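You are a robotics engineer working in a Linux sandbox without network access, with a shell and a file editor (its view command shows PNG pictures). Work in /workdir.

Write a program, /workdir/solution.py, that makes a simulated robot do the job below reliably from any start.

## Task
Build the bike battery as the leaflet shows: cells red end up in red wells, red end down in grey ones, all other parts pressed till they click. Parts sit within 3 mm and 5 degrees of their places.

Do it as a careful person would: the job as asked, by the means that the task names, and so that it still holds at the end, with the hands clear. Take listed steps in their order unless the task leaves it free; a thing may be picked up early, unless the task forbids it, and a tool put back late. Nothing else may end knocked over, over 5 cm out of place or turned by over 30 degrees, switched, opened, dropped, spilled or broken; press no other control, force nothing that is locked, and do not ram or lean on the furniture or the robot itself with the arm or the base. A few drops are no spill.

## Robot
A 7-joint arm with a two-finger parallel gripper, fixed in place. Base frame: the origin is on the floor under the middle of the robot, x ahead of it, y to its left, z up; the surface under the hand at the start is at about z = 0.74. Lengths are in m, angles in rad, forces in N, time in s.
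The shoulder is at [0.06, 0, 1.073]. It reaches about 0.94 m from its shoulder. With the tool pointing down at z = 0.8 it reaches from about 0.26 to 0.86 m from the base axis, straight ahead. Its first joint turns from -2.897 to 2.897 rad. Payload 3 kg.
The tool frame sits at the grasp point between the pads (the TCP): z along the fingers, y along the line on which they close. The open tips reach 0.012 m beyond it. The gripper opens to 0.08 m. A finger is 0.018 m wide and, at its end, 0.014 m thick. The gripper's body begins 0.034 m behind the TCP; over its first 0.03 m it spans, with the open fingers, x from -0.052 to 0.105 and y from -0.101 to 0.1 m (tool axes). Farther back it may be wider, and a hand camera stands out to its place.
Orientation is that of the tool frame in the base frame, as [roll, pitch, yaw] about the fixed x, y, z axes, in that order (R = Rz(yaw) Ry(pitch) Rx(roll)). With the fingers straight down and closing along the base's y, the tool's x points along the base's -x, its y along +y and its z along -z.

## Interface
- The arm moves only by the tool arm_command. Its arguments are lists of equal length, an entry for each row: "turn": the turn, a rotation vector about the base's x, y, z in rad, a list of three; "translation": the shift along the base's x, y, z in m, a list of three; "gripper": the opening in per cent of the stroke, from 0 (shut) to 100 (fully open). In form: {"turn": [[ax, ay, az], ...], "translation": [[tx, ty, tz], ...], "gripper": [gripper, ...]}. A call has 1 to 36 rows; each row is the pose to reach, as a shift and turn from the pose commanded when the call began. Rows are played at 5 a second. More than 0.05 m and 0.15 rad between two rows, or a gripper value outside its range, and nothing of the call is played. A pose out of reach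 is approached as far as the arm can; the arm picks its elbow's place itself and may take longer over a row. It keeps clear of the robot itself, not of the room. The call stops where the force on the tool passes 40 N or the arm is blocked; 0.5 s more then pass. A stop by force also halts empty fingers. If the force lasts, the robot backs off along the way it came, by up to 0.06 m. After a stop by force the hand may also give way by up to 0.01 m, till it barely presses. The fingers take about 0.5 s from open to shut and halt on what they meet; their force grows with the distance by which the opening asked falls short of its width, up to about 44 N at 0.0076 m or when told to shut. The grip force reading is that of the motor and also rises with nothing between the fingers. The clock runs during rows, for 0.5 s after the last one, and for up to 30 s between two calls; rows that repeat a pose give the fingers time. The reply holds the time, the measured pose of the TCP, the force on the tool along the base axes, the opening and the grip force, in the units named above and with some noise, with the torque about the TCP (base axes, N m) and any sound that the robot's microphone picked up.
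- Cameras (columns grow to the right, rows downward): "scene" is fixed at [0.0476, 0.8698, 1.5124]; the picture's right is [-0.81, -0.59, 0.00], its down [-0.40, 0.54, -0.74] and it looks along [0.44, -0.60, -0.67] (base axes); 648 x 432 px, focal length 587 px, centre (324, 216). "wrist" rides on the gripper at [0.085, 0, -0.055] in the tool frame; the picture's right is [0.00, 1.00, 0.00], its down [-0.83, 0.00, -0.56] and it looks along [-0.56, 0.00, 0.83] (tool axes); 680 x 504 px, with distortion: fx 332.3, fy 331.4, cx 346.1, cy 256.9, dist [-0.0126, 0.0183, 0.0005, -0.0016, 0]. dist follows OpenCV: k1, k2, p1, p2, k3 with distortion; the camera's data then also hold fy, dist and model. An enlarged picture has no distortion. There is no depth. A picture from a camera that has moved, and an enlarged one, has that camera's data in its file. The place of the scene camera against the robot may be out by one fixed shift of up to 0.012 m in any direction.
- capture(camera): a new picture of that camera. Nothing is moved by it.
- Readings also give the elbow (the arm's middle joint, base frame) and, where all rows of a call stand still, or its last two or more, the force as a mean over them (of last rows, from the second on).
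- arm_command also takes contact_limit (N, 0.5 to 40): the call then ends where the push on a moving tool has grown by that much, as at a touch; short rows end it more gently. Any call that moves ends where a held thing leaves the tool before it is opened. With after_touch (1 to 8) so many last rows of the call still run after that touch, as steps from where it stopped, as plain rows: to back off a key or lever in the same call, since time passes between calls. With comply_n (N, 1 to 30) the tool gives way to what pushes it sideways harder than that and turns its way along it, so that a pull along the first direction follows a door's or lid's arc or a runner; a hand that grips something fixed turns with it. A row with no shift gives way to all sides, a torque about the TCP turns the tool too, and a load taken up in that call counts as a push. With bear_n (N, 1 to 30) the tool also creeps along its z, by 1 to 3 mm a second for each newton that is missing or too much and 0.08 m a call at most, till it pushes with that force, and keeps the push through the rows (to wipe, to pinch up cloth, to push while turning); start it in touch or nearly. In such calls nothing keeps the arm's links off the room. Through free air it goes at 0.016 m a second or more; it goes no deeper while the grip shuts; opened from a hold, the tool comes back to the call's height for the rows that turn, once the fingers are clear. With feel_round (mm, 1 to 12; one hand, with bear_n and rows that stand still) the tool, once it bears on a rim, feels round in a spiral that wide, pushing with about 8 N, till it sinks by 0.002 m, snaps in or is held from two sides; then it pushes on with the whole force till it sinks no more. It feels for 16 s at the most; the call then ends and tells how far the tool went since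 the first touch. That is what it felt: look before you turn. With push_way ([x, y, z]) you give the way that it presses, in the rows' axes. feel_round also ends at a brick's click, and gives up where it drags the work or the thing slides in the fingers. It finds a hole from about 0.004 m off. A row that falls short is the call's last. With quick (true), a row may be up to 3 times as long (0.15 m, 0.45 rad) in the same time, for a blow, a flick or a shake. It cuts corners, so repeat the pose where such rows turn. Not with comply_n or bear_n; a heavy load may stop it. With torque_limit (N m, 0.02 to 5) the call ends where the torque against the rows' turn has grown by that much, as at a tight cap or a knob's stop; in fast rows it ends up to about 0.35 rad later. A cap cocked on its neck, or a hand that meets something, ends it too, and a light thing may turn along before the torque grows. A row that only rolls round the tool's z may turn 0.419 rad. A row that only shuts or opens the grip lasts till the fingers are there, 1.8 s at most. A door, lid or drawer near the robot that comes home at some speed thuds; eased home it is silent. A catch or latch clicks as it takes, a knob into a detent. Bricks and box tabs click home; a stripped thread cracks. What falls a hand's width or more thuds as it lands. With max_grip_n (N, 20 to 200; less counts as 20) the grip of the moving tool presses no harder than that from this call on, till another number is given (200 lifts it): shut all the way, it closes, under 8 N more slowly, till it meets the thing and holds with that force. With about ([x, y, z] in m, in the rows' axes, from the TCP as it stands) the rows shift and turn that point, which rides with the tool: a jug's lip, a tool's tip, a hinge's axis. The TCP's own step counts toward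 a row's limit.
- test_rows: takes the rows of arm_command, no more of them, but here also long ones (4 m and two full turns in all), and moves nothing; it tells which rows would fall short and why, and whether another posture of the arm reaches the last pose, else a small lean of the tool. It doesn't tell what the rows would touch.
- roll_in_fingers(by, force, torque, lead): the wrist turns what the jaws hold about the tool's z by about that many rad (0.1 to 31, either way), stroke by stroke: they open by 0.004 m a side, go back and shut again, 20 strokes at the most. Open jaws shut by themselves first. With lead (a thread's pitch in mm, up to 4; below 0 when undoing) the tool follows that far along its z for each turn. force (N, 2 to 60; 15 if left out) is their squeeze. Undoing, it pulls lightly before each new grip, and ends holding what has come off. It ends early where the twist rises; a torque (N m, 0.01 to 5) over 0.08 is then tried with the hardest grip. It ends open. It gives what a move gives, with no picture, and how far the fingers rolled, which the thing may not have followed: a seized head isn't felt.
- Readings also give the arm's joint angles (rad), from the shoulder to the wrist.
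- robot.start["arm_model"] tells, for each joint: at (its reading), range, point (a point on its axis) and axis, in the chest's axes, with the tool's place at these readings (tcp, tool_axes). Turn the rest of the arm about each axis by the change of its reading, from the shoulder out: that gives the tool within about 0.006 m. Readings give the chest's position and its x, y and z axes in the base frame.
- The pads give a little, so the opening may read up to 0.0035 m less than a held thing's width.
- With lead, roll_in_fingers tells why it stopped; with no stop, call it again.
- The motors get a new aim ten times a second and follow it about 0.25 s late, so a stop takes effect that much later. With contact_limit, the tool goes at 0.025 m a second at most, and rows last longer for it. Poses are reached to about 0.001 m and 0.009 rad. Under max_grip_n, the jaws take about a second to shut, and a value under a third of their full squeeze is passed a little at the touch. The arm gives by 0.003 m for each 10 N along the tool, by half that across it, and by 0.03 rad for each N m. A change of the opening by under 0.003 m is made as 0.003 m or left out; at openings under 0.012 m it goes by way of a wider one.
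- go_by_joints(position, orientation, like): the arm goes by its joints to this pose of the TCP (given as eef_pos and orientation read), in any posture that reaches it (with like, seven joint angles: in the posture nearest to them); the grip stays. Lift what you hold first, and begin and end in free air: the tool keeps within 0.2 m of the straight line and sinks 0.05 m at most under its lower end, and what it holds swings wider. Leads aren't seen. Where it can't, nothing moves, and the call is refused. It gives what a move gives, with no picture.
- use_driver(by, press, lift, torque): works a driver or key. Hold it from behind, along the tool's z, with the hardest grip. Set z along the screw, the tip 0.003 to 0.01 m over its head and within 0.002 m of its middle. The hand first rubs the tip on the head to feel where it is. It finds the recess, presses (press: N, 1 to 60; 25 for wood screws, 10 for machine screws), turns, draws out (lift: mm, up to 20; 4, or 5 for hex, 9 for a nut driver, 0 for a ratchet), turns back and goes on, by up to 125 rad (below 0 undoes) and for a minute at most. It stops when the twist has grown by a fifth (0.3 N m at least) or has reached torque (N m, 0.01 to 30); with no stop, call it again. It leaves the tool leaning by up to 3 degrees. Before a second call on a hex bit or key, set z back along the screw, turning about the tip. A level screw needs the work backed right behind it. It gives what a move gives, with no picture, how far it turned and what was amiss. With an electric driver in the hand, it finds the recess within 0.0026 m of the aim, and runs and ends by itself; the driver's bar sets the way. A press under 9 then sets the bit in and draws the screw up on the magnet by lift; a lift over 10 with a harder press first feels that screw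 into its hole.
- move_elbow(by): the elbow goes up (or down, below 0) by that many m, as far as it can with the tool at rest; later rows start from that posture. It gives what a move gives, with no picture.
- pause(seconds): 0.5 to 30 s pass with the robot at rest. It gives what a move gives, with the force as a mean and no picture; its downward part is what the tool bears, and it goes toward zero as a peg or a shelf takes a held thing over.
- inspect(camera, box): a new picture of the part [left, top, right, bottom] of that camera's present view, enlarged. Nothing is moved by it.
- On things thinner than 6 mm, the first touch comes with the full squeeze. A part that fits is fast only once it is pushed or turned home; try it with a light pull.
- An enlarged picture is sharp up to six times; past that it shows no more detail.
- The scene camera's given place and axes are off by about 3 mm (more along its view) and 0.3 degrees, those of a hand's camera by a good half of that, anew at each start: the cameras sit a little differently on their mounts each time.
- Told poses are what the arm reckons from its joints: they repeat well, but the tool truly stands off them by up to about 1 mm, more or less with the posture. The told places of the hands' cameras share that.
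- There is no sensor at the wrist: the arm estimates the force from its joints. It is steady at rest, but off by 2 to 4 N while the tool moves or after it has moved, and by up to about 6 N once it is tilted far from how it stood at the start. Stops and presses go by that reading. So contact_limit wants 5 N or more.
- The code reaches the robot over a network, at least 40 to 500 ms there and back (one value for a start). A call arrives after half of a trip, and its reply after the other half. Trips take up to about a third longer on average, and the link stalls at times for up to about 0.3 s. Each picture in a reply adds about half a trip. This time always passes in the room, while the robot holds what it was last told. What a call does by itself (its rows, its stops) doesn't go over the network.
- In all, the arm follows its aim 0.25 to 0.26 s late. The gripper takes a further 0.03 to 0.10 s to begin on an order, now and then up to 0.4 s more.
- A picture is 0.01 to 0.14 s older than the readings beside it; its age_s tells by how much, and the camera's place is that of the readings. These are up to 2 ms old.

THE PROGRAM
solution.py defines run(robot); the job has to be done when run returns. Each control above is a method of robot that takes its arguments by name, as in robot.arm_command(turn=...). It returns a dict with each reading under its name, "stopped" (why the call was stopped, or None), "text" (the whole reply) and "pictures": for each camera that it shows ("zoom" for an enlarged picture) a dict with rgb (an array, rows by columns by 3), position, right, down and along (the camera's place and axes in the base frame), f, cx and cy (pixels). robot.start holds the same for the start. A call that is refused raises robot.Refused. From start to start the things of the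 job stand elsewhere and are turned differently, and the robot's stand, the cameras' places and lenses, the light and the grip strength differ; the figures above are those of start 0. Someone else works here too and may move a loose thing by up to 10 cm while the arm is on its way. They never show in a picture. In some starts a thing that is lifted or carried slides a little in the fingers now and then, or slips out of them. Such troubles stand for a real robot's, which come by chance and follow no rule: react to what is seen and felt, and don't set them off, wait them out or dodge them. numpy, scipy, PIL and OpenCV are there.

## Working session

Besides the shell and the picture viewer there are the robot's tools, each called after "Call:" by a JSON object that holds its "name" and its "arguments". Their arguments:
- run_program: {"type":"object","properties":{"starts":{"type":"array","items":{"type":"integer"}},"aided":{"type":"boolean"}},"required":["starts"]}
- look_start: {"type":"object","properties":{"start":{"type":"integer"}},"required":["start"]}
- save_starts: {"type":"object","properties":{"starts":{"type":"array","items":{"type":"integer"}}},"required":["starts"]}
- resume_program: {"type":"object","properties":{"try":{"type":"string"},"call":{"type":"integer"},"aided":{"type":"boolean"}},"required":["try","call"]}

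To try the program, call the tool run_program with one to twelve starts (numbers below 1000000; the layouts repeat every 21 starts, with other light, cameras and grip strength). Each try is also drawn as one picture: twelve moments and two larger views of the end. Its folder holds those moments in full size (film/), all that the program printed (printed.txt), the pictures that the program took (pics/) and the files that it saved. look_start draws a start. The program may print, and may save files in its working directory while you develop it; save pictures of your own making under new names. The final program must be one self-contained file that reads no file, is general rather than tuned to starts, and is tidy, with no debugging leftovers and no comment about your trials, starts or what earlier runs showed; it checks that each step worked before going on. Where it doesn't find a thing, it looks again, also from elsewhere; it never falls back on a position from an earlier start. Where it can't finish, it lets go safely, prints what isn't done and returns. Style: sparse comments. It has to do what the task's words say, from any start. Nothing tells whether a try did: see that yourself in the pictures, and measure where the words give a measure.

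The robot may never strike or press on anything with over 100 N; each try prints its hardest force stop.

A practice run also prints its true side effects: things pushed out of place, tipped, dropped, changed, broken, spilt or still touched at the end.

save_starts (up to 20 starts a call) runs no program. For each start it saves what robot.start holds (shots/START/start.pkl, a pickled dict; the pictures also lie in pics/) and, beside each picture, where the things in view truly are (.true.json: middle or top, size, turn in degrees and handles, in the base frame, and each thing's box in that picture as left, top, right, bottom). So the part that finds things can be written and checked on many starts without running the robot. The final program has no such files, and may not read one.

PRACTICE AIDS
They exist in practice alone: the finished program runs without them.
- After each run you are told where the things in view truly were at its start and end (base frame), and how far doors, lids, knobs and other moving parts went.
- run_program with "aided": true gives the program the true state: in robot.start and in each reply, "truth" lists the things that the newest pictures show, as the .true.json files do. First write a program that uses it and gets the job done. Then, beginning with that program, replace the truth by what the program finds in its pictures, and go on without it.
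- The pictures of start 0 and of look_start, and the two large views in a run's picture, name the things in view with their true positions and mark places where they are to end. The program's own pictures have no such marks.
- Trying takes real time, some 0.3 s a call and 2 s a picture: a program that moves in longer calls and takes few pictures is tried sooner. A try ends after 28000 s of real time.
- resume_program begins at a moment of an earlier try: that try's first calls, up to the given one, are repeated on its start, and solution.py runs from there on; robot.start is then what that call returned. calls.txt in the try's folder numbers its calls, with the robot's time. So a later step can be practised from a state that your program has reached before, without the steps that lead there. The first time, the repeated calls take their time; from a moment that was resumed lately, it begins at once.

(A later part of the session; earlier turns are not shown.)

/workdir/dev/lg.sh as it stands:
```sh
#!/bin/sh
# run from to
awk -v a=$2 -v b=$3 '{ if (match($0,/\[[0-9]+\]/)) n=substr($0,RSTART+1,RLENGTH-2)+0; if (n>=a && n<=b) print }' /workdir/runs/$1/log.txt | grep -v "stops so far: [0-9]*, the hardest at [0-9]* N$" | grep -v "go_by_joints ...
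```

```bash
cd /workdir && ./dev/lg.sh 044_start82 0 640 150 | grep -v "hand moved\|wide\|search\|way (" | head -75
```

```text
resumed, off by [-0.7   0.3   9.7   0.34  0.15 -0.06]
[403] t=731 PLAN a cell, red end down 1.2 w18 t0o8>t0o3 home=True from [ 34.45 335.82  36.5 ]
  [411] close cell moved [0.24 0.13 0.05 0.   0.   0.  ] share 0.93 like 0.94
  [413] down [ 0.14  0.28 -0.36 -0.01  0.25  0.07]
  [415] grip 18.2 49.4
  [420] case [0.   0.   0.02 0.   0.   0.01] share 0.82
    [424] {'contact_limit': 7} at [-18.82  25.77  71.57] F [-0.8  0.1  1.3] w 18.2 | stopped in row 12: touch
  [424] touch [-0.   -0.29  0.73 -0.12  0.35  0.04] [-0.8  0.1  1.3]
  [427] audit [-0.13  0.23  0.15 -0.1   0.02  0.  ] share 0.84 right 0.81 wrong 0.00
Setback: no way was found to put a cell, red end down in its place.
Setback: no way was found to put a cell, red end down in its place.
[471] t=899 PLAN snatch 0.8 w44 t0o8>t0o8 home=False from [-0.67 -3.29 41.36]
  [475] close cell moved [-2.27  0.55  0.64  2.08  1.8   0.47] share 0.28 like 0.56
  [477] down [ 0.15 -0.04 -0.09  0.06 -0.01  0.17]
  [478] grip 0.0 36.6
Setback: the cell was not gripped.
[502] t=974 PLAN snatch 0.9 w36 t20o8>t20o8 home=False from [ 1.69  1.25 51.53]
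  [506] close cell moved [ 0.62 -1.28 -0.66 -0.67 -0.33 -0.  ] share 0.59 like nan
  [508] down [-0.73 -0.7  -0.4   0.33 -0.02 -0.15]
  [511] grip 18.2 49.2
[543] t=1066 PLAN a cell, red end down 6.7 w18 t15o8>t15o8 home=False from [146.46  25.51   9.15]
  [547] close cell moved [ 0.12  0.1   0.11  0.    0.   -0.14] share 0.99 like 0.96
  [549] down [ 0.09  0.07 -0.    0.2  -0.01 -0.01]
  [550] grip 17.0 49.3
    [559] {'contact_limit': 5} at [157.87  80.92  15.87] F [-0.4 -0.2  0.7] w 17.0 | stopped in row 8: touch
[561] t=1122 PLAN a cell, red end down 1.9 w18 t45o8>t45o5 home=True from [168.34  62.77   9.15]
  [565] close cell moved [ 0.23 -0.   -0.01 -0.    0.   -0.43] share 0.86 like 0.97
  [567] down [-0.38 -0.07  0.18 -0.04  0.15  0.15]
  [570] grip 17.3 49.7
  [575] case [-0.79  0.04 -0.02  0.    0.   -0.13] share 0.37
    [579] {'contact_limit': 7} at [21.67 56.48 68.77] F [ 0.8 -1.1  0.7] w 17.3 | stopped in row 12: touch
  [579] touch [ 0.29 -0.46  1.48  0.25  0.19  0.01] [ 0.8 -1.1  0.7]
  [582] audit [-0.96  0.43  1.   -0.27 -0.9   0.  ] share 0.47 right 0.88 wrong 0.28
[582] t=1150 PLAN a bridge 0.0 w12 t0o8>t0o8 home=True from [  -8.5  -266.06    0.  ]
  [586] close bridge moved [-0.26  0.19 -0.1   0.    0.    0.07] share 0.99 like 0.80
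  [588] down [ 0.07  0.88  0.4   0.01  0.3  -0.05]
  [591] grip 11.0 49.1
  [596] case [ 0.16  0.04 -0.05  0.    0.   -0.12] share 0.44
    [598] {'contact_limit': 7} at [  0.8  -51.72 105.67] F [-0.7 -1.8  3.7] w 11.0 | stopped in row 3: touch
  [598] touch [ 0.66 -0.33  9.39 -0.09 -0.02  0.1 ] [-0.7 -1.8  3.7]
  [602] case [ 0.12  0.02 -0.01  0.    0.    0.01] share 0.43
    [606] {'contact_limit': 7} at [  0.8  -49.32 105.87] F [ 0.  -1.  -0.4] w 11.0 | stopped in row 3: touch
  [606] touch [ 0.47  0.13  9.51  0.06 -0.29  0.28] [ 0.  -1.  -0.4]
  [610] case [ 0.26  0.05 -0.08  0.    0.    0.02] share 0.44
    [614] {'contact_limit': 7} at [  0.9  -53.82 105.87] F [-0.2 -0.8  1.3] w 11.0 | stopped in row 3: touch
  [614] touch [ 0.38 -0.38  9.56  0.18 -0.27  0.26] [-0.2 -0.8  1.3]
  [618] case [ 0.05  0.05 -0.1   0.    0.    0.01] share 0.44
    [622] {'contact_limit': 7} at [  1.2  -51.52 105.67] F [-0.1 -0.3  1.4] w 11.0 | stopped in row 3: touch
  [622] touch [ 0.91 -0.06  9.37  0.29  0.13  0.15] [-0.1 -0.3  1.4]
[623] t=1193 PLAN again 3.0 w12 t0o8>t0o8 home=False from [  -7.1  -287.07    0.  ]
[625] t=1227 PLAN again 3.0 w12 t0o8>t0o8 home=False from [  -7.1  -287.07    0.  ]
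    [629] {'contact_limit': 5} at [  -7.04 -286.52   26.47] F [ 0.4 -1.2  0.5] w 11.0 | stopped in row 7: touch
[631] t=1265 PLAN a bridge 0.0 w12 t0o8>t0o8 home=True from [  -7.62 -286.4     0.  ]
  [635] close bridge moved [-0.33  0.1  -0.1  -0.   -0.    0.05] share 1.00 like 0.96
  [637] down [-0.42 -0.23  0.06 -0.06  0.18 -0.03]
  [640] grip 11.0 49.2
```

```bash
cd /workdir && ls && ls src dev && wc -l src/* && cat build.sh && cat dev/final.py
```

```text
__pycache__
build.sh
dev
pics
runs
shots
solution.py
src
start0
v
dev:
b1.py
b2.py
b3.py
b4.py
b5.py
b6.py
b7.py
b8.py
c0.py
c1.py
c2.py
cal0.pkl
cal1.pkl
cal10.pkl
cal11.pkl
cal12.pkl
cal13.pkl
cal14.pkl
cal15.pkl
cal16.pkl
cal17.pkl
cal18.pkl
cal19.pkl
cal2.pkl
cal3.pkl
cal4.pkl
cal5.pkl
cal6.pkl
cal7.pkl
cal8.pkl
cal9.pkl
cmp.py
common.py
d1.py
d2.py
d3.py
d4.py
ed.py
end.py
final.py
g1.pkl
g1.py
g2.py
g3.py
g4.py
g5.py
g6.py
g7.py
geo.py
h9.py
hand.py
k0.py
k1.py
lg.sh
lib0.py
m1.py
map.py
off.py
old_find.py
p1.py
p10.py
p11.py
p12.py
p2.py
p3.py
p4.py
p5.py
p6.py
p7.py
p8.py
p9.py
q1.py
q2.py
q3.py
q4.py
q5.py
q6.py
q7.py
q8.py
q9.py
r1.py
r2.py
r3.py
rec.py
res.sh
resurvey.py
rs.py
s1.py
s2.py
s3.py
s4.py
s5.py
show.py
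st.py
t1.py
t2.py
t3.py
t4.py
t5.py
tile.py
tune.py
unused.py
w1.py
w2.py
world0.pkl
world1.pkl
world10.pkl
world11.pkl
world12.pkl
world13.pkl
world14.pkl
world15.pkl
world16.pkl
world17.pkl
world18.pkl
world19.pkl
world2.pkl
world3.pkl
world4.pkl
world5.pkl
world6.pkl
world7.pkl
world8.pkl
world9.pkl
x1.py
x2.py
x3.py
x4.py
x5.py
x6.py
x7.py
x_cal.py
x_dbg.py
x_survey.py

src:
01_base.py
02_vision.py
03_body.py
04_things.py
05_arm.py
06_world.py
07_find.py
08_plan.py
09_job.py
    82 src/01_base.py
   318 src/02_vision.py
   188 src/03_body.py
   142 src/04_things.py
   130 src/05_arm.py
   144 src/06_world.py
   312 src/07_find.py
   357 src/08_plan.py
   584 src/09_job.py
  2257 total
#!/bin/sh
cd /workdir && cat src/0*.py "$@" > solution.py && python -m py_compile solution.py
import glob, re
text = "".join(open(f).read() for f in sorted(glob.glob('/workdir/src/0*.py')))
text = text.replace("        if found:\n            note('stranger', self.fresh)\n", "").replace("LOG = []\n\n\n", "")
text = re.sub(r"^ *(note\(|checkpoint\(|LOG\.).*\n", "", text, flags=re.M)
text = text.rstrip("\n") + "\n"
compile(text, "solution.py", "exec")
open('/workdir/solution.py', 'w').write(text)
```

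```bash
cd /workdir && sed -n 1,700p src/09_job.py
```

```text
# ---------------------------------------------------------------- the job

SURVEY = [(-200, 400, 50, 400), (-200, 140, 50, 140), (-200, -140, 50, -140), (-200, -400, 50, -400),
          (140, -330, 20, -400), (100, -80, 0, -150), (100, 80, 0, 150), (140, 330, 20, 400)]
BOTH_SIDES = [(-180, -12, 10, -12), (140, -12, -10, -12)]
DETOURS = [(70, 0, -90), (-60, 70, -40), (30, -90, -70), (-20, 140, -90)]
CLOSE_UPS = [(-60, 0, (0, 80, -140)), (0, -30, (0, 0, -160)), (0, 0, (0, -100, -140)), (0, 0, (80, 100, -130)),
             (90, 0, (80, 0, -130)), (90, 25, (0, 0, -160)), (170, 0, (0, 100, -140)), (170, -30, (0, -50, -160))]
PARTS = ((CELL, 10), (BRIDGE, 5), (FUSE, 1), (CAP, 1), (BOARD, 1))


class Eyes:
    """Finds things and keeps the room's record of them true."""

    def __init__(self, room):
        self.room, self.arm = room, room.arm
        self.case = None
        self.gripped = np.eye(4)
        self.fresh = False
        self.detours = 0

    def first_look(self):
        room, arm = self.room, self.arm
        scene = View(arm.robot.start["pictures"]["scene"])
        way = scene.on_level([scene.c], room.table)[0] - room.kin.shoulder
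        foot = room.kin.shoulder * (1, 1, 0) + Z * room.table
        for aside, height in ((0, 0.42), (0.35, 0.42), (-0.35, 0.42), (0, 0.5), (0.7, 0.45), (-0.7, 0.45)):
            out = heading(np.arctan2(way[1], way[0]) + aside)
            room.travel(*room.viewpoint(foot + 0.33 * out + Z * height, foot + 0.6 * out, out))
            view = arm.capture()
            self.case = find_case(view, room.table)
            if self.case is not None:
                return view
        raise Trouble("the battery case was not found")

    def close_ups(self):
        room, views = self.room, []
        for yaw, tilt, offset in CLOSE_UPS:
            T = self.case @ shift(0, 0, 0.035) @ turn(Z * yaw * DEG) @ frame(Y, -Z) @ turn(Y * tilt * DEG) @ shift(np.array(offset) * MM)
            q = room.kin.solve(T)
            if q is not None and room.kin.strain(q) < 2 and room.arm_gaps(q, room.obstacles(), room.load())[0] > 0.01:
                room.travel(T, q)
                views.append(self.arm.zoom(apply(self.case, CASE.points), 0.01))
        return views

    def tour(self, offset=(0, 0, 0), stations=SURVEY):
        views = []
        self.arm.opening = STROKE
        for x, y, to_x, to_y in stations:
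            eye, target = apply(self.case, np.array([np.add((x, y, 420), offset), (to_x, to_y, 0)]) * MM)
            self.room.travel(*self.room.viewpoint(eye, target, np.sign(to_x - x) * self.case[:3, 0]))
            views.append(self.arm.capture())
        return views

    def begin(self):
        room, arm = self.room, self.arm
        views = [self.first_look()]
        room.walls = [Boxes.spanning((230, 600, -330, 330, 0, 150), (300, 600, -330, 330, 0, 330),
                                     (-400, 300, -600, 600, 0, 100)).at(self.case)]
        close = self.close_ups()
        views += self.tour()
        arm.learning = False
        case, correction, share = calibrate([arm.corrected(v) for v in close + views], self.case)
        if share < 0.4:
            raise Trouble("the case could not be measured")
        self.case, arm.correction, room.table = case, correction, case[2, 3]
        room.things = [Thing(CASE, self.case)]
        self.survey(views)

    def survey(self, views=()):
        """Finds all loose things anew; looks again from elsewhere while some are missing."""
        room, views = self.room, list(views) or self.tour()
        for last in (False, True):
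            hull = Hull(views, self.case, *BENCH)
            known = [t for t in room.things if t.placed or t.kind is CASE]
            whole = True
            for kind, count in ((LEAFLET, 1), (COVER, 1), (TRAY, 1), (STAND, 1)) + PARTS:
                count -= sum(t.kind is kind for t in known)
                found = locate(hull, kind, count, known) if count else []
                if kind in FURNITURE:
                    found = found or [t for t in room.things if t.kind is kind]
                known += found
                whole &= len(found) == count
                if kind is COVER:
                    hull.look_past([(t.kind.solids, t.T) for t in known if t.kind in (LEAFLET, COVER) or t.placed])
            if whole or last:
                break
            self.detours += 1
            views += self.tour(DETOURS[self.detours % len(DETOURS)])
        room.things, self.fresh = known, True
        corners = cv2.convexHull(np.argwhere(hull.top)[:, ::-1].astype(np.int32))[:, 0]
        room.set_top(apply(hull.origin, np.c_[corners * hull.STEP, np.zeros(len(corners))]))
        room.walls = [Boxes.spanning((530, 700, -900, 900, -100, 1200), margin=10).at(self.case)]

    def others(self, thing):
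        return shapes([t for t in self.room.things if t is not self.room.held], thing.middle(), thing)

    def confirm(self, view, thing, reaches):
        """Fits a resting thing to one view."""
        kind, others = thing.kind, self.others(thing)
        yaw = 0 if kind.round and abs(thing.T[2, 2]) > 0.99 else 0.1
        slack = (0.005, 0.005, 0.0003, 0, 0, yaw) if thing.level else (0.003, 0.003, 0.002, 0.04, 0.04, 0.05)

        def tried(offset):
            return fit([view], kind.solids, shift(offset) @ thing.T, slack, np.array(reaches) * MM, others)

        T, share = tried(0 * X)
        if kind is COVER and share < 0.6 and reaches[0] > 3:
            T, share = max([(T, share), *map(tried, 0.01 * CIRCLE[::4])], key=lambda f: f[1] - 15 * apart(f[0], thing.T)[0])
        like = likeness([view], kind, T, others)
        note('wide' if reaches[0] > 3 else 'close', thing, T, share, like, view)
        if not share + min(np.nan_to_num(like), 0.4 if self.fresh else 0.6) > (0.5 if self.fresh else 0.9):
            raise Trouble(f"the {kind.name} is not where it was")
        thing.T = T

    def audit(self, view, cell):
        """Makes sure that a cell stands in its well, and the right way up."""
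        others = self.others(cell)
        T, share = fit([view], CELL.solids, cell.T, (0.001, 0.001, 0.0005, 0.02, 0.02, 0), np.array([3, 2, 1.2]) * MM, others)
        right, wrong = (np.nan_to_num(likeness([view], CELL, T @ turn(X * a), others)) for a in (0, np.pi))
        note('audit', cell, T, share, right, view, wrong)
        if share < 0.3 or right <= wrong:
            raise Trouble("a cell does not stand in its well as it should")

    def gone(self):
        """The placed things that a look at the pack from both sides shows not to be there."""
        views = self.tour((0, 0, -130), BOTH_SIDES)
        note('review', np.array([likeness(views, t.kind, t.T, self.others(t)) for t in sorted(self.room.things, key=lambda t: t.kind.name) if t.placed]))
        return [t for t in self.room.things if t.placed and likeness(views, t.kind, t.T, self.others(t)) < 0.12]

    def turned_over(self, view, cap):
        """Tells the cap's open end by its dark hole, and corrects the record if it has the ends mixed up."""
        eye = unit(apply(inv(cap.T), view.T[:3, 3]) - CAP.middle)
        end = CAP.middle * (1 + np.sign(eye[2]))
        inner, ring = (np.median(view.at(view.project(apply(cap.T, end + r * MM * CIRCLE)))[:, 2]) for r in (3.5, 8.3))
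        wrong = abs(eye[2]) > 0.25 and (inner < 0.8 * ring) == (eye[2] > 0)
        note('hole', round(eye[2], 2), round(inner / ring, 2), wrong)
        if wrong:
            cap.T = cap.T @ shift(2 * CAP.middle) @ turn(X * np.pi)
        return wrong

    def watch(self, view, near):
        """Makes sure that nothing has been put down round a place since the survey."""
        room = self.room
        ring = near * (1, 1, 0) + Z * room.table + np.vstack([r * CIRCLE for r in np.arange(0, 0.17, 0.02)])
        known = room.obstacles()
        if room.held:
            known = Boxes.join([known, room.held.kind.boxes.at(view.hand @ room.in_hand)])
        known.half = known.half + 5 * MM
        bare = view.free() * view.mask([ring[room.inland(ring) > 0.025]]) * (1 - view.mask(known.corners()))
        found = False
        for colour in ("red", "teal", "orange", "yellow", "blue", "green", "cover"):
            size = int((14 if colour == "cover" else 6) * MM * view.f[0] / max(view.depth(near), 0.1))
            found |= cv2.erode(bare * (view.score(colour) > 170), np.ones((size, size), np.uint8), borderValue=0).any()
        if found:
            note('stranger', self.fresh)
        if found and not self.fresh:
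            raise Trouble("something has been moved")

    def in_hand(self, view):
        """Fits the held thing, which can slide and pivot between the pads."""
        room = self.room
        kind = room.held.kind
        others = shapes(room.things, view.hand[:3, 3], room.held)

        def tried(start, slack, reaches):
            T, share = fit([view], kind.solids, view.hand @ start, slack, np.array(reaches) * MM, others, view.hand)
            return share, inv(view.hand) @ T

        share, T = tried(self.gripped, (0.0004, 0.0003, 0.0004, 0.004, 0.006, 0.004), (2, 1.2, 0.8))
        down = view.hand[2, :3] * (-1, 0, -1)
        for enough, slides, angles in ((0.8, (0, 4, 9), (0, -12, 12)), (0.45, (0, 7, 14, 20, 26, 33), (0, -15, 15, -32, 32))):
            if share >= enough:
                break
            starts = [shift(far * MM * down) @ turn(Y * angle * DEG) @ self.gripped for far in slides for angle in angles]
            starts += [shift(far * MM * np.cross(down, Y)) @ self.gripped for far in (-12, -6, 6, 12) if share < 0.45]
            found = [tried(start, (0.002, 0.0003, 0.002, 0.004, 0.06, 0.004), (5, 3, 2, 1.2, 0.8)) for start in starts]
            better, slid = max(((s - 8 * apart(F, T)[0] - 0.3 * apart(F, T)[1], F) for s, F in found), key=lambda f: f[0])
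            note('search', round(share, 2), round(better, 2), d6(slid, self.gripped))
            if better > max(share + 0.25, 0.55):
                share, T, self.gripped = better, slid, slid
        note('hand', room.held, T, share, likeness([view], kind, view.hand @ T, others), view)
        room.in_hand = T

    def case_in(self, view):
        """The case as it shows in one near view, which takes out the arm's error at this posture."""
        room, back = self.room, inv(self.case)
        fixed = [t for t in room.things if t.placed and t.kind in (BRIDGE, FUSE)]
        solids = LANDMARKS + [Solid(apply(back @ t.T, s.points), s.colour) for t in fixed for s in t.kind.solids if s.colour != "metal"]
        others = shapes([t for t in room.things if t not in fixed and t.kind is not CASE], self.case[:3, 3], room.held)
        others.append((room.held.kind.solids, view.hand @ room.in_hand))
        T, share = fit([view], solids, self.case, (0.0005, 0.0005, 0.0004, 0, 0, 0.002), np.array([2.5, 1.5, 1, 0.8]) * MM, others)
        note('case', room.held, T, share, 0, view)
        return T if share > 0.3 else self.case


class Hands:
    """Takes things and puts them down."""

    def __init__(self, room, eyes, planner):
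        self.room, self.arm, self.eyes, self.planner = room, room.arm, eyes, planner
        self.empty = 0.0
        self.target = np.eye(4)

    def reach(self, thing, hold):
        """Brings the open hand before a thing and looks at it closely."""
        room, arm = self.room, self.arm
        arm.opening, self.target = hold.opening, hold.tool
        before = hold.tool @ shift(0, 0, -BACK)
        above = shift(0, 0, max(0, -room.headroom(before))) @ before
        room.travel(above, room.kin.solve(above, hold.q))
        was, view = thing.T, arm.capture()
        self.eyes.confirm(view, thing, (6, 4, 3, 2))
        self.eyes.watch(view, thing.middle())
        hold.T, was = thing.T @ inv(was) @ hold.T, thing.T
        self.move(hold.tool @ shift(0, 0, -BACK))
        view = arm.zoom(apply(thing.T, thing.kind.points), 0.01)
        self.eyes.confirm(view, thing, (3, 2, 1.2, 0.8))
        hold.T = thing.T @ inv(was) @ hold.T
        return view

    def move(self, T, step=0.03):
        self.arm.straight(T, step)
        self.feel()
        if self.arm.stopped:
            raise Trouble(f"the arm was stopped ({self.arm.stopped})")

    def lost(self):
        return self.room.held is not None and self.arm.width < self.empty

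    def feel(self):
        if self.lost():
            raise Trouble(f"the {self.room.held.kind.name} slipped out of the fingers")

    def take(self, thing, hold):
        room, arm, tool = self.room, self.arm, hold.tool
        self.move(tool @ shift(0, 0, -0.028))
        arm.straight(tool, step=0.005, contact_limit=9)
        note('down', d6(arm.T, tool))
        if apart(arm.T, tool)[0] > (2.5 if arm.stopped else 6) * MM:
            arm.straight(tool @ shift(0, 0, -BACK))
            raise Trouble(f"the fingers did not get to the {thing.kind.name}")
        arm.settle(tool)
        soft = thing.kind is CAP
        arm.set_opening(hold.grip.least - 3.8 * MM if soft else 0, 3)
        note('grip', arm.width / MM, arm.reply["gripper_force"])
        if not max(arm.opening + MM, 0 if soft else hold.grip.least) < arm.width < hold.grip.width + 2 * MM:
            arm.set_opening(hold.opening)
            arm.straight(tool @ shift(0, 0, -BACK))
            raise Trouble(f"the {thing.kind.name} was not gripped")
        room.held, room.in_hand = thing, inv(arm.T) @ hold.T
        room.in_hand[1, 3] = inv(hold.grip.T)[1, 3]
        self.empty = max(arm.opening + 0.9 * MM, 0 if soft else arm.width - 2.5 * MM)
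        self.eyes.gripped, self.eyes.fresh = room.in_hand, False
        self.move(shift(room.way_out()) @ arm.aim, 0.012)
        self.check()

    def check(self):
        """Looks at the held thing."""
        room, arm = self.room, self.arm
        self.feel()
        self.eyes.in_hand(arm.zoom(apply(arm.T @ room.in_hand, room.held.kind.points), 0.012))

    def slid(self, hold):
        far, turned = apart(inv(self.room.in_hand), hold.grip.T)
        return far > 2.5 * MM or turned > 4 * DEG

    def release(self, opening):
        room, arm = self.room, self.arm
        room.held.T = arm.T @ room.in_hand
        room.held = None
        arm.set_opening(opening, 3)
        arm.straight(arm.aim @ shift(0, 0, -BACK), step=0.015)

    def hover(self, hold, height):
        room, self.target = self.room, hold.tool
        above = shift(0, 0, height) @ hold.T @ inv(room.in_hand)
        room.travel(above, room.kin.solve(above, hold.q))

    def set_down(self, hold):
        room, arm, thing = self.room, self.arm, self.room.held
        tool = hold.T @ inv(room.in_hand)
        arm.straight(shift(0, 0, 0.007) @ tool, step=0.005, contact_limit=9)
        self.feel()
        arm.straight(shift(0, 0, -0.005) @ tool, step=0.0015, contact_limit=5)
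        self.release(hold.opening)
        thing.T = hold.fall @ shift(0, 0, hold.T[2, 3] - thing.T[2, 3]) @ thing.T
        thing.level = True

    def fit_in(self, hold, place, attempt):
        """Puts the held thing in its place. False if it is still in the hand; later attempts aim a little nearer or farther."""
        room, arm, eyes, thing = self.room, self.arm, self.eyes, self.room.held
        tool = eyes.case_in(arm.capture()) @ inv(eyes.case) @ hold.T @ inv(room.in_hand)
        tool = shift((0, 2, -2)[attempt % 3] * MM * unit(np.cross(tool[:3, 1], Z) + 1e-9 * X)) @ tool
        start = shift(0, 0, place.entry + 0.005) @ tool
        self.move(start, 0.015)
        arm.settle(start)
        clicks = arm.clicks
        if not self.lower(tool, place):
            self.feel()
            self.move(shift(0, 0, place.lift) @ tool, 0.01)
            return False
        if thing.kind is not CELL:
            self.snap(clicks, tool)
            note('seated', d6(arm.T, tool), arm.force)
        self.release(hold.opening)
        thing.T = place.T
        if thing.kind is CELL:
            eyes.audit(arm.zoom(apply(thing.T, CELL.points), 0.005), thing)
        elif arm.clicks == clicks:
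            self.press_on(thing)
        place.fill(thing)
        return True

    def lower(self, tool, place):
        """Goes down till the thing rests on something, and tells whether it is inside its seat."""
        arm = self.arm
        inside = tool[2, 3] + place.play
        arm.straight(shift(0, 0, -0.003) @ tool, step=0.003, contact_limit=7)
        note('touch', d6(arm.T, tool), arm.force)
        self.feel()
        if inside < arm.T[2, 3] < tool[2, 3] + place.entry + 0.003:
            arm.play([arm.aim] * 3, bear_n=10, feel_round=4, push_way=[0, 0, -1])
            arm.aim = arm.T
            arm.straight(shift(0, 0, tool[2, 3] - 0.003 - arm.T[2, 3]) @ arm.T, step=0.003, contact_limit=7)
            note('felt', d6(arm.T, tool), arm.force)
        return arm.T[2, 3] < inside

    def press(self, clicks, floor):
        """Pushes straight down, harder and harder, till a click is heard. True if the part sank without one."""
        arm = self.arm
        touch, idle, sunk = arm.T, arm.force, 0
        for _ in range(18):
            height = arm.T[2, 3]
            if arm.clicks > clicks or height < floor or sunk > 1:
                break
            aside = touch[:2, 3] - arm.T[:2, 3] + (arm.force - idle)[:2] * 0.08 * MM
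            if not arm.play([shift(*aside, -0.0022 if arm.force[2] < 33 else -0.006) @ arm.aim] * 3, loaded=True):
                break
            gave = height - arm.T[2, 3] >= 0.6 * MM
            sunk = sunk + 1 if sunk and not gave else int(gave and arm.T[2, 3] < floor + 6.5 * MM)
            note('press', (arm.T[:3, 3] - touch[:3, 3]) / MM, arm.force, arm.clicks - clicks)
        arm.play([arm.T], loaded=True)
        arm.aim = arm.T
        return arm.clicks == clicks and arm.T[2, 3] >= floor and touch[2, 3] - arm.T[2, 3] > 0.8 * MM

    def snap(self, clicks, tool):
        """Presses a part home. A catch takes only a well centred part, so it is eased and shifted till it does."""
        arm = self.arm
        first = arm.T
        way = np.arctan2(*(tool - first)[1::-1, 3])
        for angle in (0, 60, -60, 120, -120, 180):
            if not self.press(clicks, tool[2, 3] - 0.003):
                return
            aside = shift(0.9 * MM * heading(way + angle * DEG) + 0.5 * MM * Z) @ first
            arm.play([aside] * 2, loaded=True)
            arm.play([shift(aside[:3, 3] - arm.T[:3, 3] - MM * Z) @ aside] * 2, loaded=True)
            note('shifted', d6(arm.T, tool))
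        self.press(clicks, tool[2, 3] - 0.003)

    def press_on(self, thing):
        """Presses a part home with the shut fingers."""
        room, arm = self.room, self.arm
        holds = self.planner.holds(twins(thing.kind, thing.T), PRESSES[thing.kind], [thing], sides=((0, 0),))
        hold = min(holds, key=lambda h: h.cost + (h.grip.cost if h.grip else 0))
        if hold.grip is None:
            raise Trouble(f"the {thing.kind.name} cannot be pressed")
        arm.opening = 0
        above = shift(0, 0, 0.025) @ hold.tool
        room.travel(above, room.kin.solve(above, hold.q))
        arm.settle(above)
        clicks = arm.clicks
        arm.straight(shift(0, 0, -0.003) @ hold.tool, step=0.003, contact_limit=7)
        self.snap(clicks, hold.tool)
        arm.straight(above)
        if arm.clicks == clicks:
            raise Trouble(f"the {thing.kind.name} did not click")

    def slide(self, thing, here, there):
        """Draws a lying thing over the table with the fingertips."""
        arm = self.arm
        way = there.T @ inv(here.T)
        self.reach(thing, here)
        self.move(shift(0, 0, 0.012) @ here.tool)
        arm.straight(shift(0, 0, -0.006) @ here.tool, step=0.002, contact_limit=5)
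        start = arm.T
        arm.straight(way @ start, step=0.005, bear_n=5, push_way=[0, 0, -1])
        thing.T = arm.T @ inv(start) @ thing.T
        arm.aim = arm.T
        self.move(shift(0, 0, 0.04) @ arm.T)
        self.eyes.confirm(arm.capture(), thing, (14, 10, 6, 4, 3, 2))

    def let_go(self):
        """Lifts the hand out from between the things, and sets down what it holds on a free spot."""
        room, arm = self.room, self.arm
        if self.lost():
            room.held = None
        arm.aim = arm.T
        if room.held is None and arm.opening < arm.width - MM:
            arm.set_opening(arm.width + 0.008)
        arm.straight(shift(0, 0, np.clip(0.03 - room.headroom(arm.T), 0.01, 0.12)) @ arm.T, step=0.015)
        if room.held:
            self.check()
            hold = self.planner.aside(room.held, Grip(inv(room.in_hand), arm.width))
            if hold is None:
                raise Trouble(f"there is no room to put down the {room.held.kind.name}")
            self.hover(hold, 0.03)
            self.set_down(hold)

    def withdraw(self):
        """Raises the empty hand. What it still holds is first lowered till it rests on something."""
        room, arm = self.room, self.arm
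        if room.held:
            arm.straight(shift(0, 0, room.table - arm.T[2, 3]) @ arm.T, step=0.005, contact_limit=7)
            self.release(min(arm.width + 0.012, STROKE))
        arm.straight(shift(0, 0, 0.08) @ arm.aim, step=0.02)


class Job:
    def __init__(self, robot):
        self.arm = Arm(robot)
        self.room = Room(self.arm)
        self.planner = Planner(self.room)
        self.eyes = Eyes(self.room)
        self.hands = Hands(self.room, self.eyes, self.planner)
        self.setbacks = (Trouble, robot.Refused)
        self.places = []

    def candidates(self, place):
        """The parts that could fill a place, the handiest first. Cells are turned over only if there are no others."""
        loose = [t for t in self.room.things if t.kind is place.kind and not t.placed]
        right = [t for t in loose if place.kind is not CELL or facing(t, place) >= 0]
        return sorted(right or loose, key=lambda t: (-facing(t, place), np.linalg.norm(t.middle() - place.T[:3, 3])))

    def park(self, thing):
        """Takes a thing out of the way, ready for its own place."""
        empty = [p for p in self.places if p.kind is thing.kind and p.thing is None]
        return self.shift_thing(thing, max(empty, key=lambda p: facing(thing, p)), park=True)

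    def dislodge(self, thing):
        """Gets a thing out of a spot where none of its usual grips has room."""
        if thing.kind is COVER:
            here, there = self.planner.drag(thing)
            if here:
                note('plan', 'drag', 0, here, there)
                self.hands.slide(thing, here, there)
        else:
            here = self.planner.snatch(thing)
            if here:
                note('plan', 'snatch', here.cost, here, here)
                self.hands.reach(thing, here)
                self.hands.take(thing, here)
                self.recover()
        return here is not None

    def make_way(self, thing):
        return self.park(thing) or self.dislodge(thing)

    def advance(self, place):
        """One move that brings a place nearer to being filled: of its part, or of a thing in the way."""
        things, self.planner.reserved = self.candidates(place), []
        if not things:
            for cover in [t for t in self.room.things if t.kind is COVER and self.eyes.fresh]:
                self.planner.reserved = [cover.boxes()]
                self.make_way(cover)
            raise Trouble(f"{place.name} was not found")
        strays = self.planner.lying_in(place)
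        if len(strays) > 1 or strays and strays[0] not in things:
            if any(self.park(stray) for stray in strays):
                return
        elif any(self.shift_thing(thing, place) for thing in strays or things):
            return
        for thing in strays or things:
            if any(self.make_way(other) for other in self.planner.blockers(thing, place)):
                return
        if not any(self.dislodge(thing) for thing in strays or things):
            raise Trouble(f"no way was found to put {place.name} in its place")

    def shift_thing(self, thing, place, park=False):
        """Takes a thing to its place or to where it can be gripped better. False if there is no way to."""
        hands = self.hands
        cost, here, there = self.planner.move(thing, place, park=park)
        if not np.isfinite(cost):
            return False
        note('plan', place.name, cost, here, there)
        view = hands.reach(thing, here)
        if thing.kind is CAP and self.eyes.turned_over(view, thing):
            return True
        hands.take(thing, here)
        misses = 0
        for _ in range(8):
            if hands.slid(there) or there.home and misses == 4:
                grip = Grip(inv(self.room.in_hand), there.grip.width, 0, there.grip.fits)
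                cost, _, there = self.planner.move(thing, place, grip, park or misses == 4)
                if not np.isfinite(cost):
                    break
                note('plan', 'again', cost, there, there)
            hands.hover(there, place.lift if there.home else 0.03)
            hands.check()
            if hands.slid(there):
                continue
            if not there.home:
                hands.set_down(there)
                return True
            if hands.fit_in(there, place, misses):
                return True
            misses += 1
        raise Trouble(f"the {thing.kind.name} could not be put down")

    def retry(self, action):
        for attempt in range(3):
            try:
                return action()
            except self.setbacks as trouble:
                print(f"Setback: {trouble}.")
                if attempt == 2:
                    raise

    def recover(self):
        """Frees the hand and looks at everything again. A cell that stands rightly in a well may stay there."""
        self.hands.let_go()
        self.eyes.survey()
        for place in (p for p in self.places if p.kind is CELL and p.thing is None):
            for cell in self.candidates(place):
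                if facing(cell, place) > 0 and np.linalg.norm(cell.middle() - place.T[:3, 3]) < 5 * MM:
                    place.fill(cell)

    def fill(self, place):
        setbacks = 0
        for _ in range(20):
            if place.thing:
                break
            checkpoint(self)
            try:
                self.advance(place)
            except self.setbacks as trouble:
                print(f"Setback: {trouble}.")
                setbacks += 1
                if setbacks > 6:
                    break
                self.planner.failed.append(self.hands.target)
                self.retry(self.recover)
        if place.thing is None:
            raise Trouble(f"{place.name} could not be put in its place")

    def review(self):
        """Strikes off the parts that are no longer in their places. A survey first rules out that they are only hidden."""
        if self.eyes.gone():
            self.recover()
            gone = self.eyes.gone()
            self.room.things = [t for t in self.room.things if t not in gone]
            for place in (p for p in self.places if p.thing in gone):
                place.thing = None

    def build(self):
        for place in self.places[:-1]:
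            self.fill(place)
        with contextlib.suppress(*self.setbacks):
            self.retry(self.review)
        for place in self.places:
            self.fill(place)

    def work(self):
        self.retry(self.eyes.begin)
        self.places = places(self.eyes.case)
        self.build()

    def finish(self):
        try:
            self.retry(self.hands.let_go)
        except Exception as error:
            print(f"The hand could not be freed in the usual way: {error}.")
        self.hands.withdraw()
        left = [p.name for p in self.places if p.thing is None] if self.places else ["everything"]
        print("Not done: " + "; ".join(left) + "." if left else "The battery is built.")


def run(robot):
    job = Job(robot)
    try:
        job.work()
    except Exception as error:
        print(f"Stopped: {error}.")
    job.finish()
```

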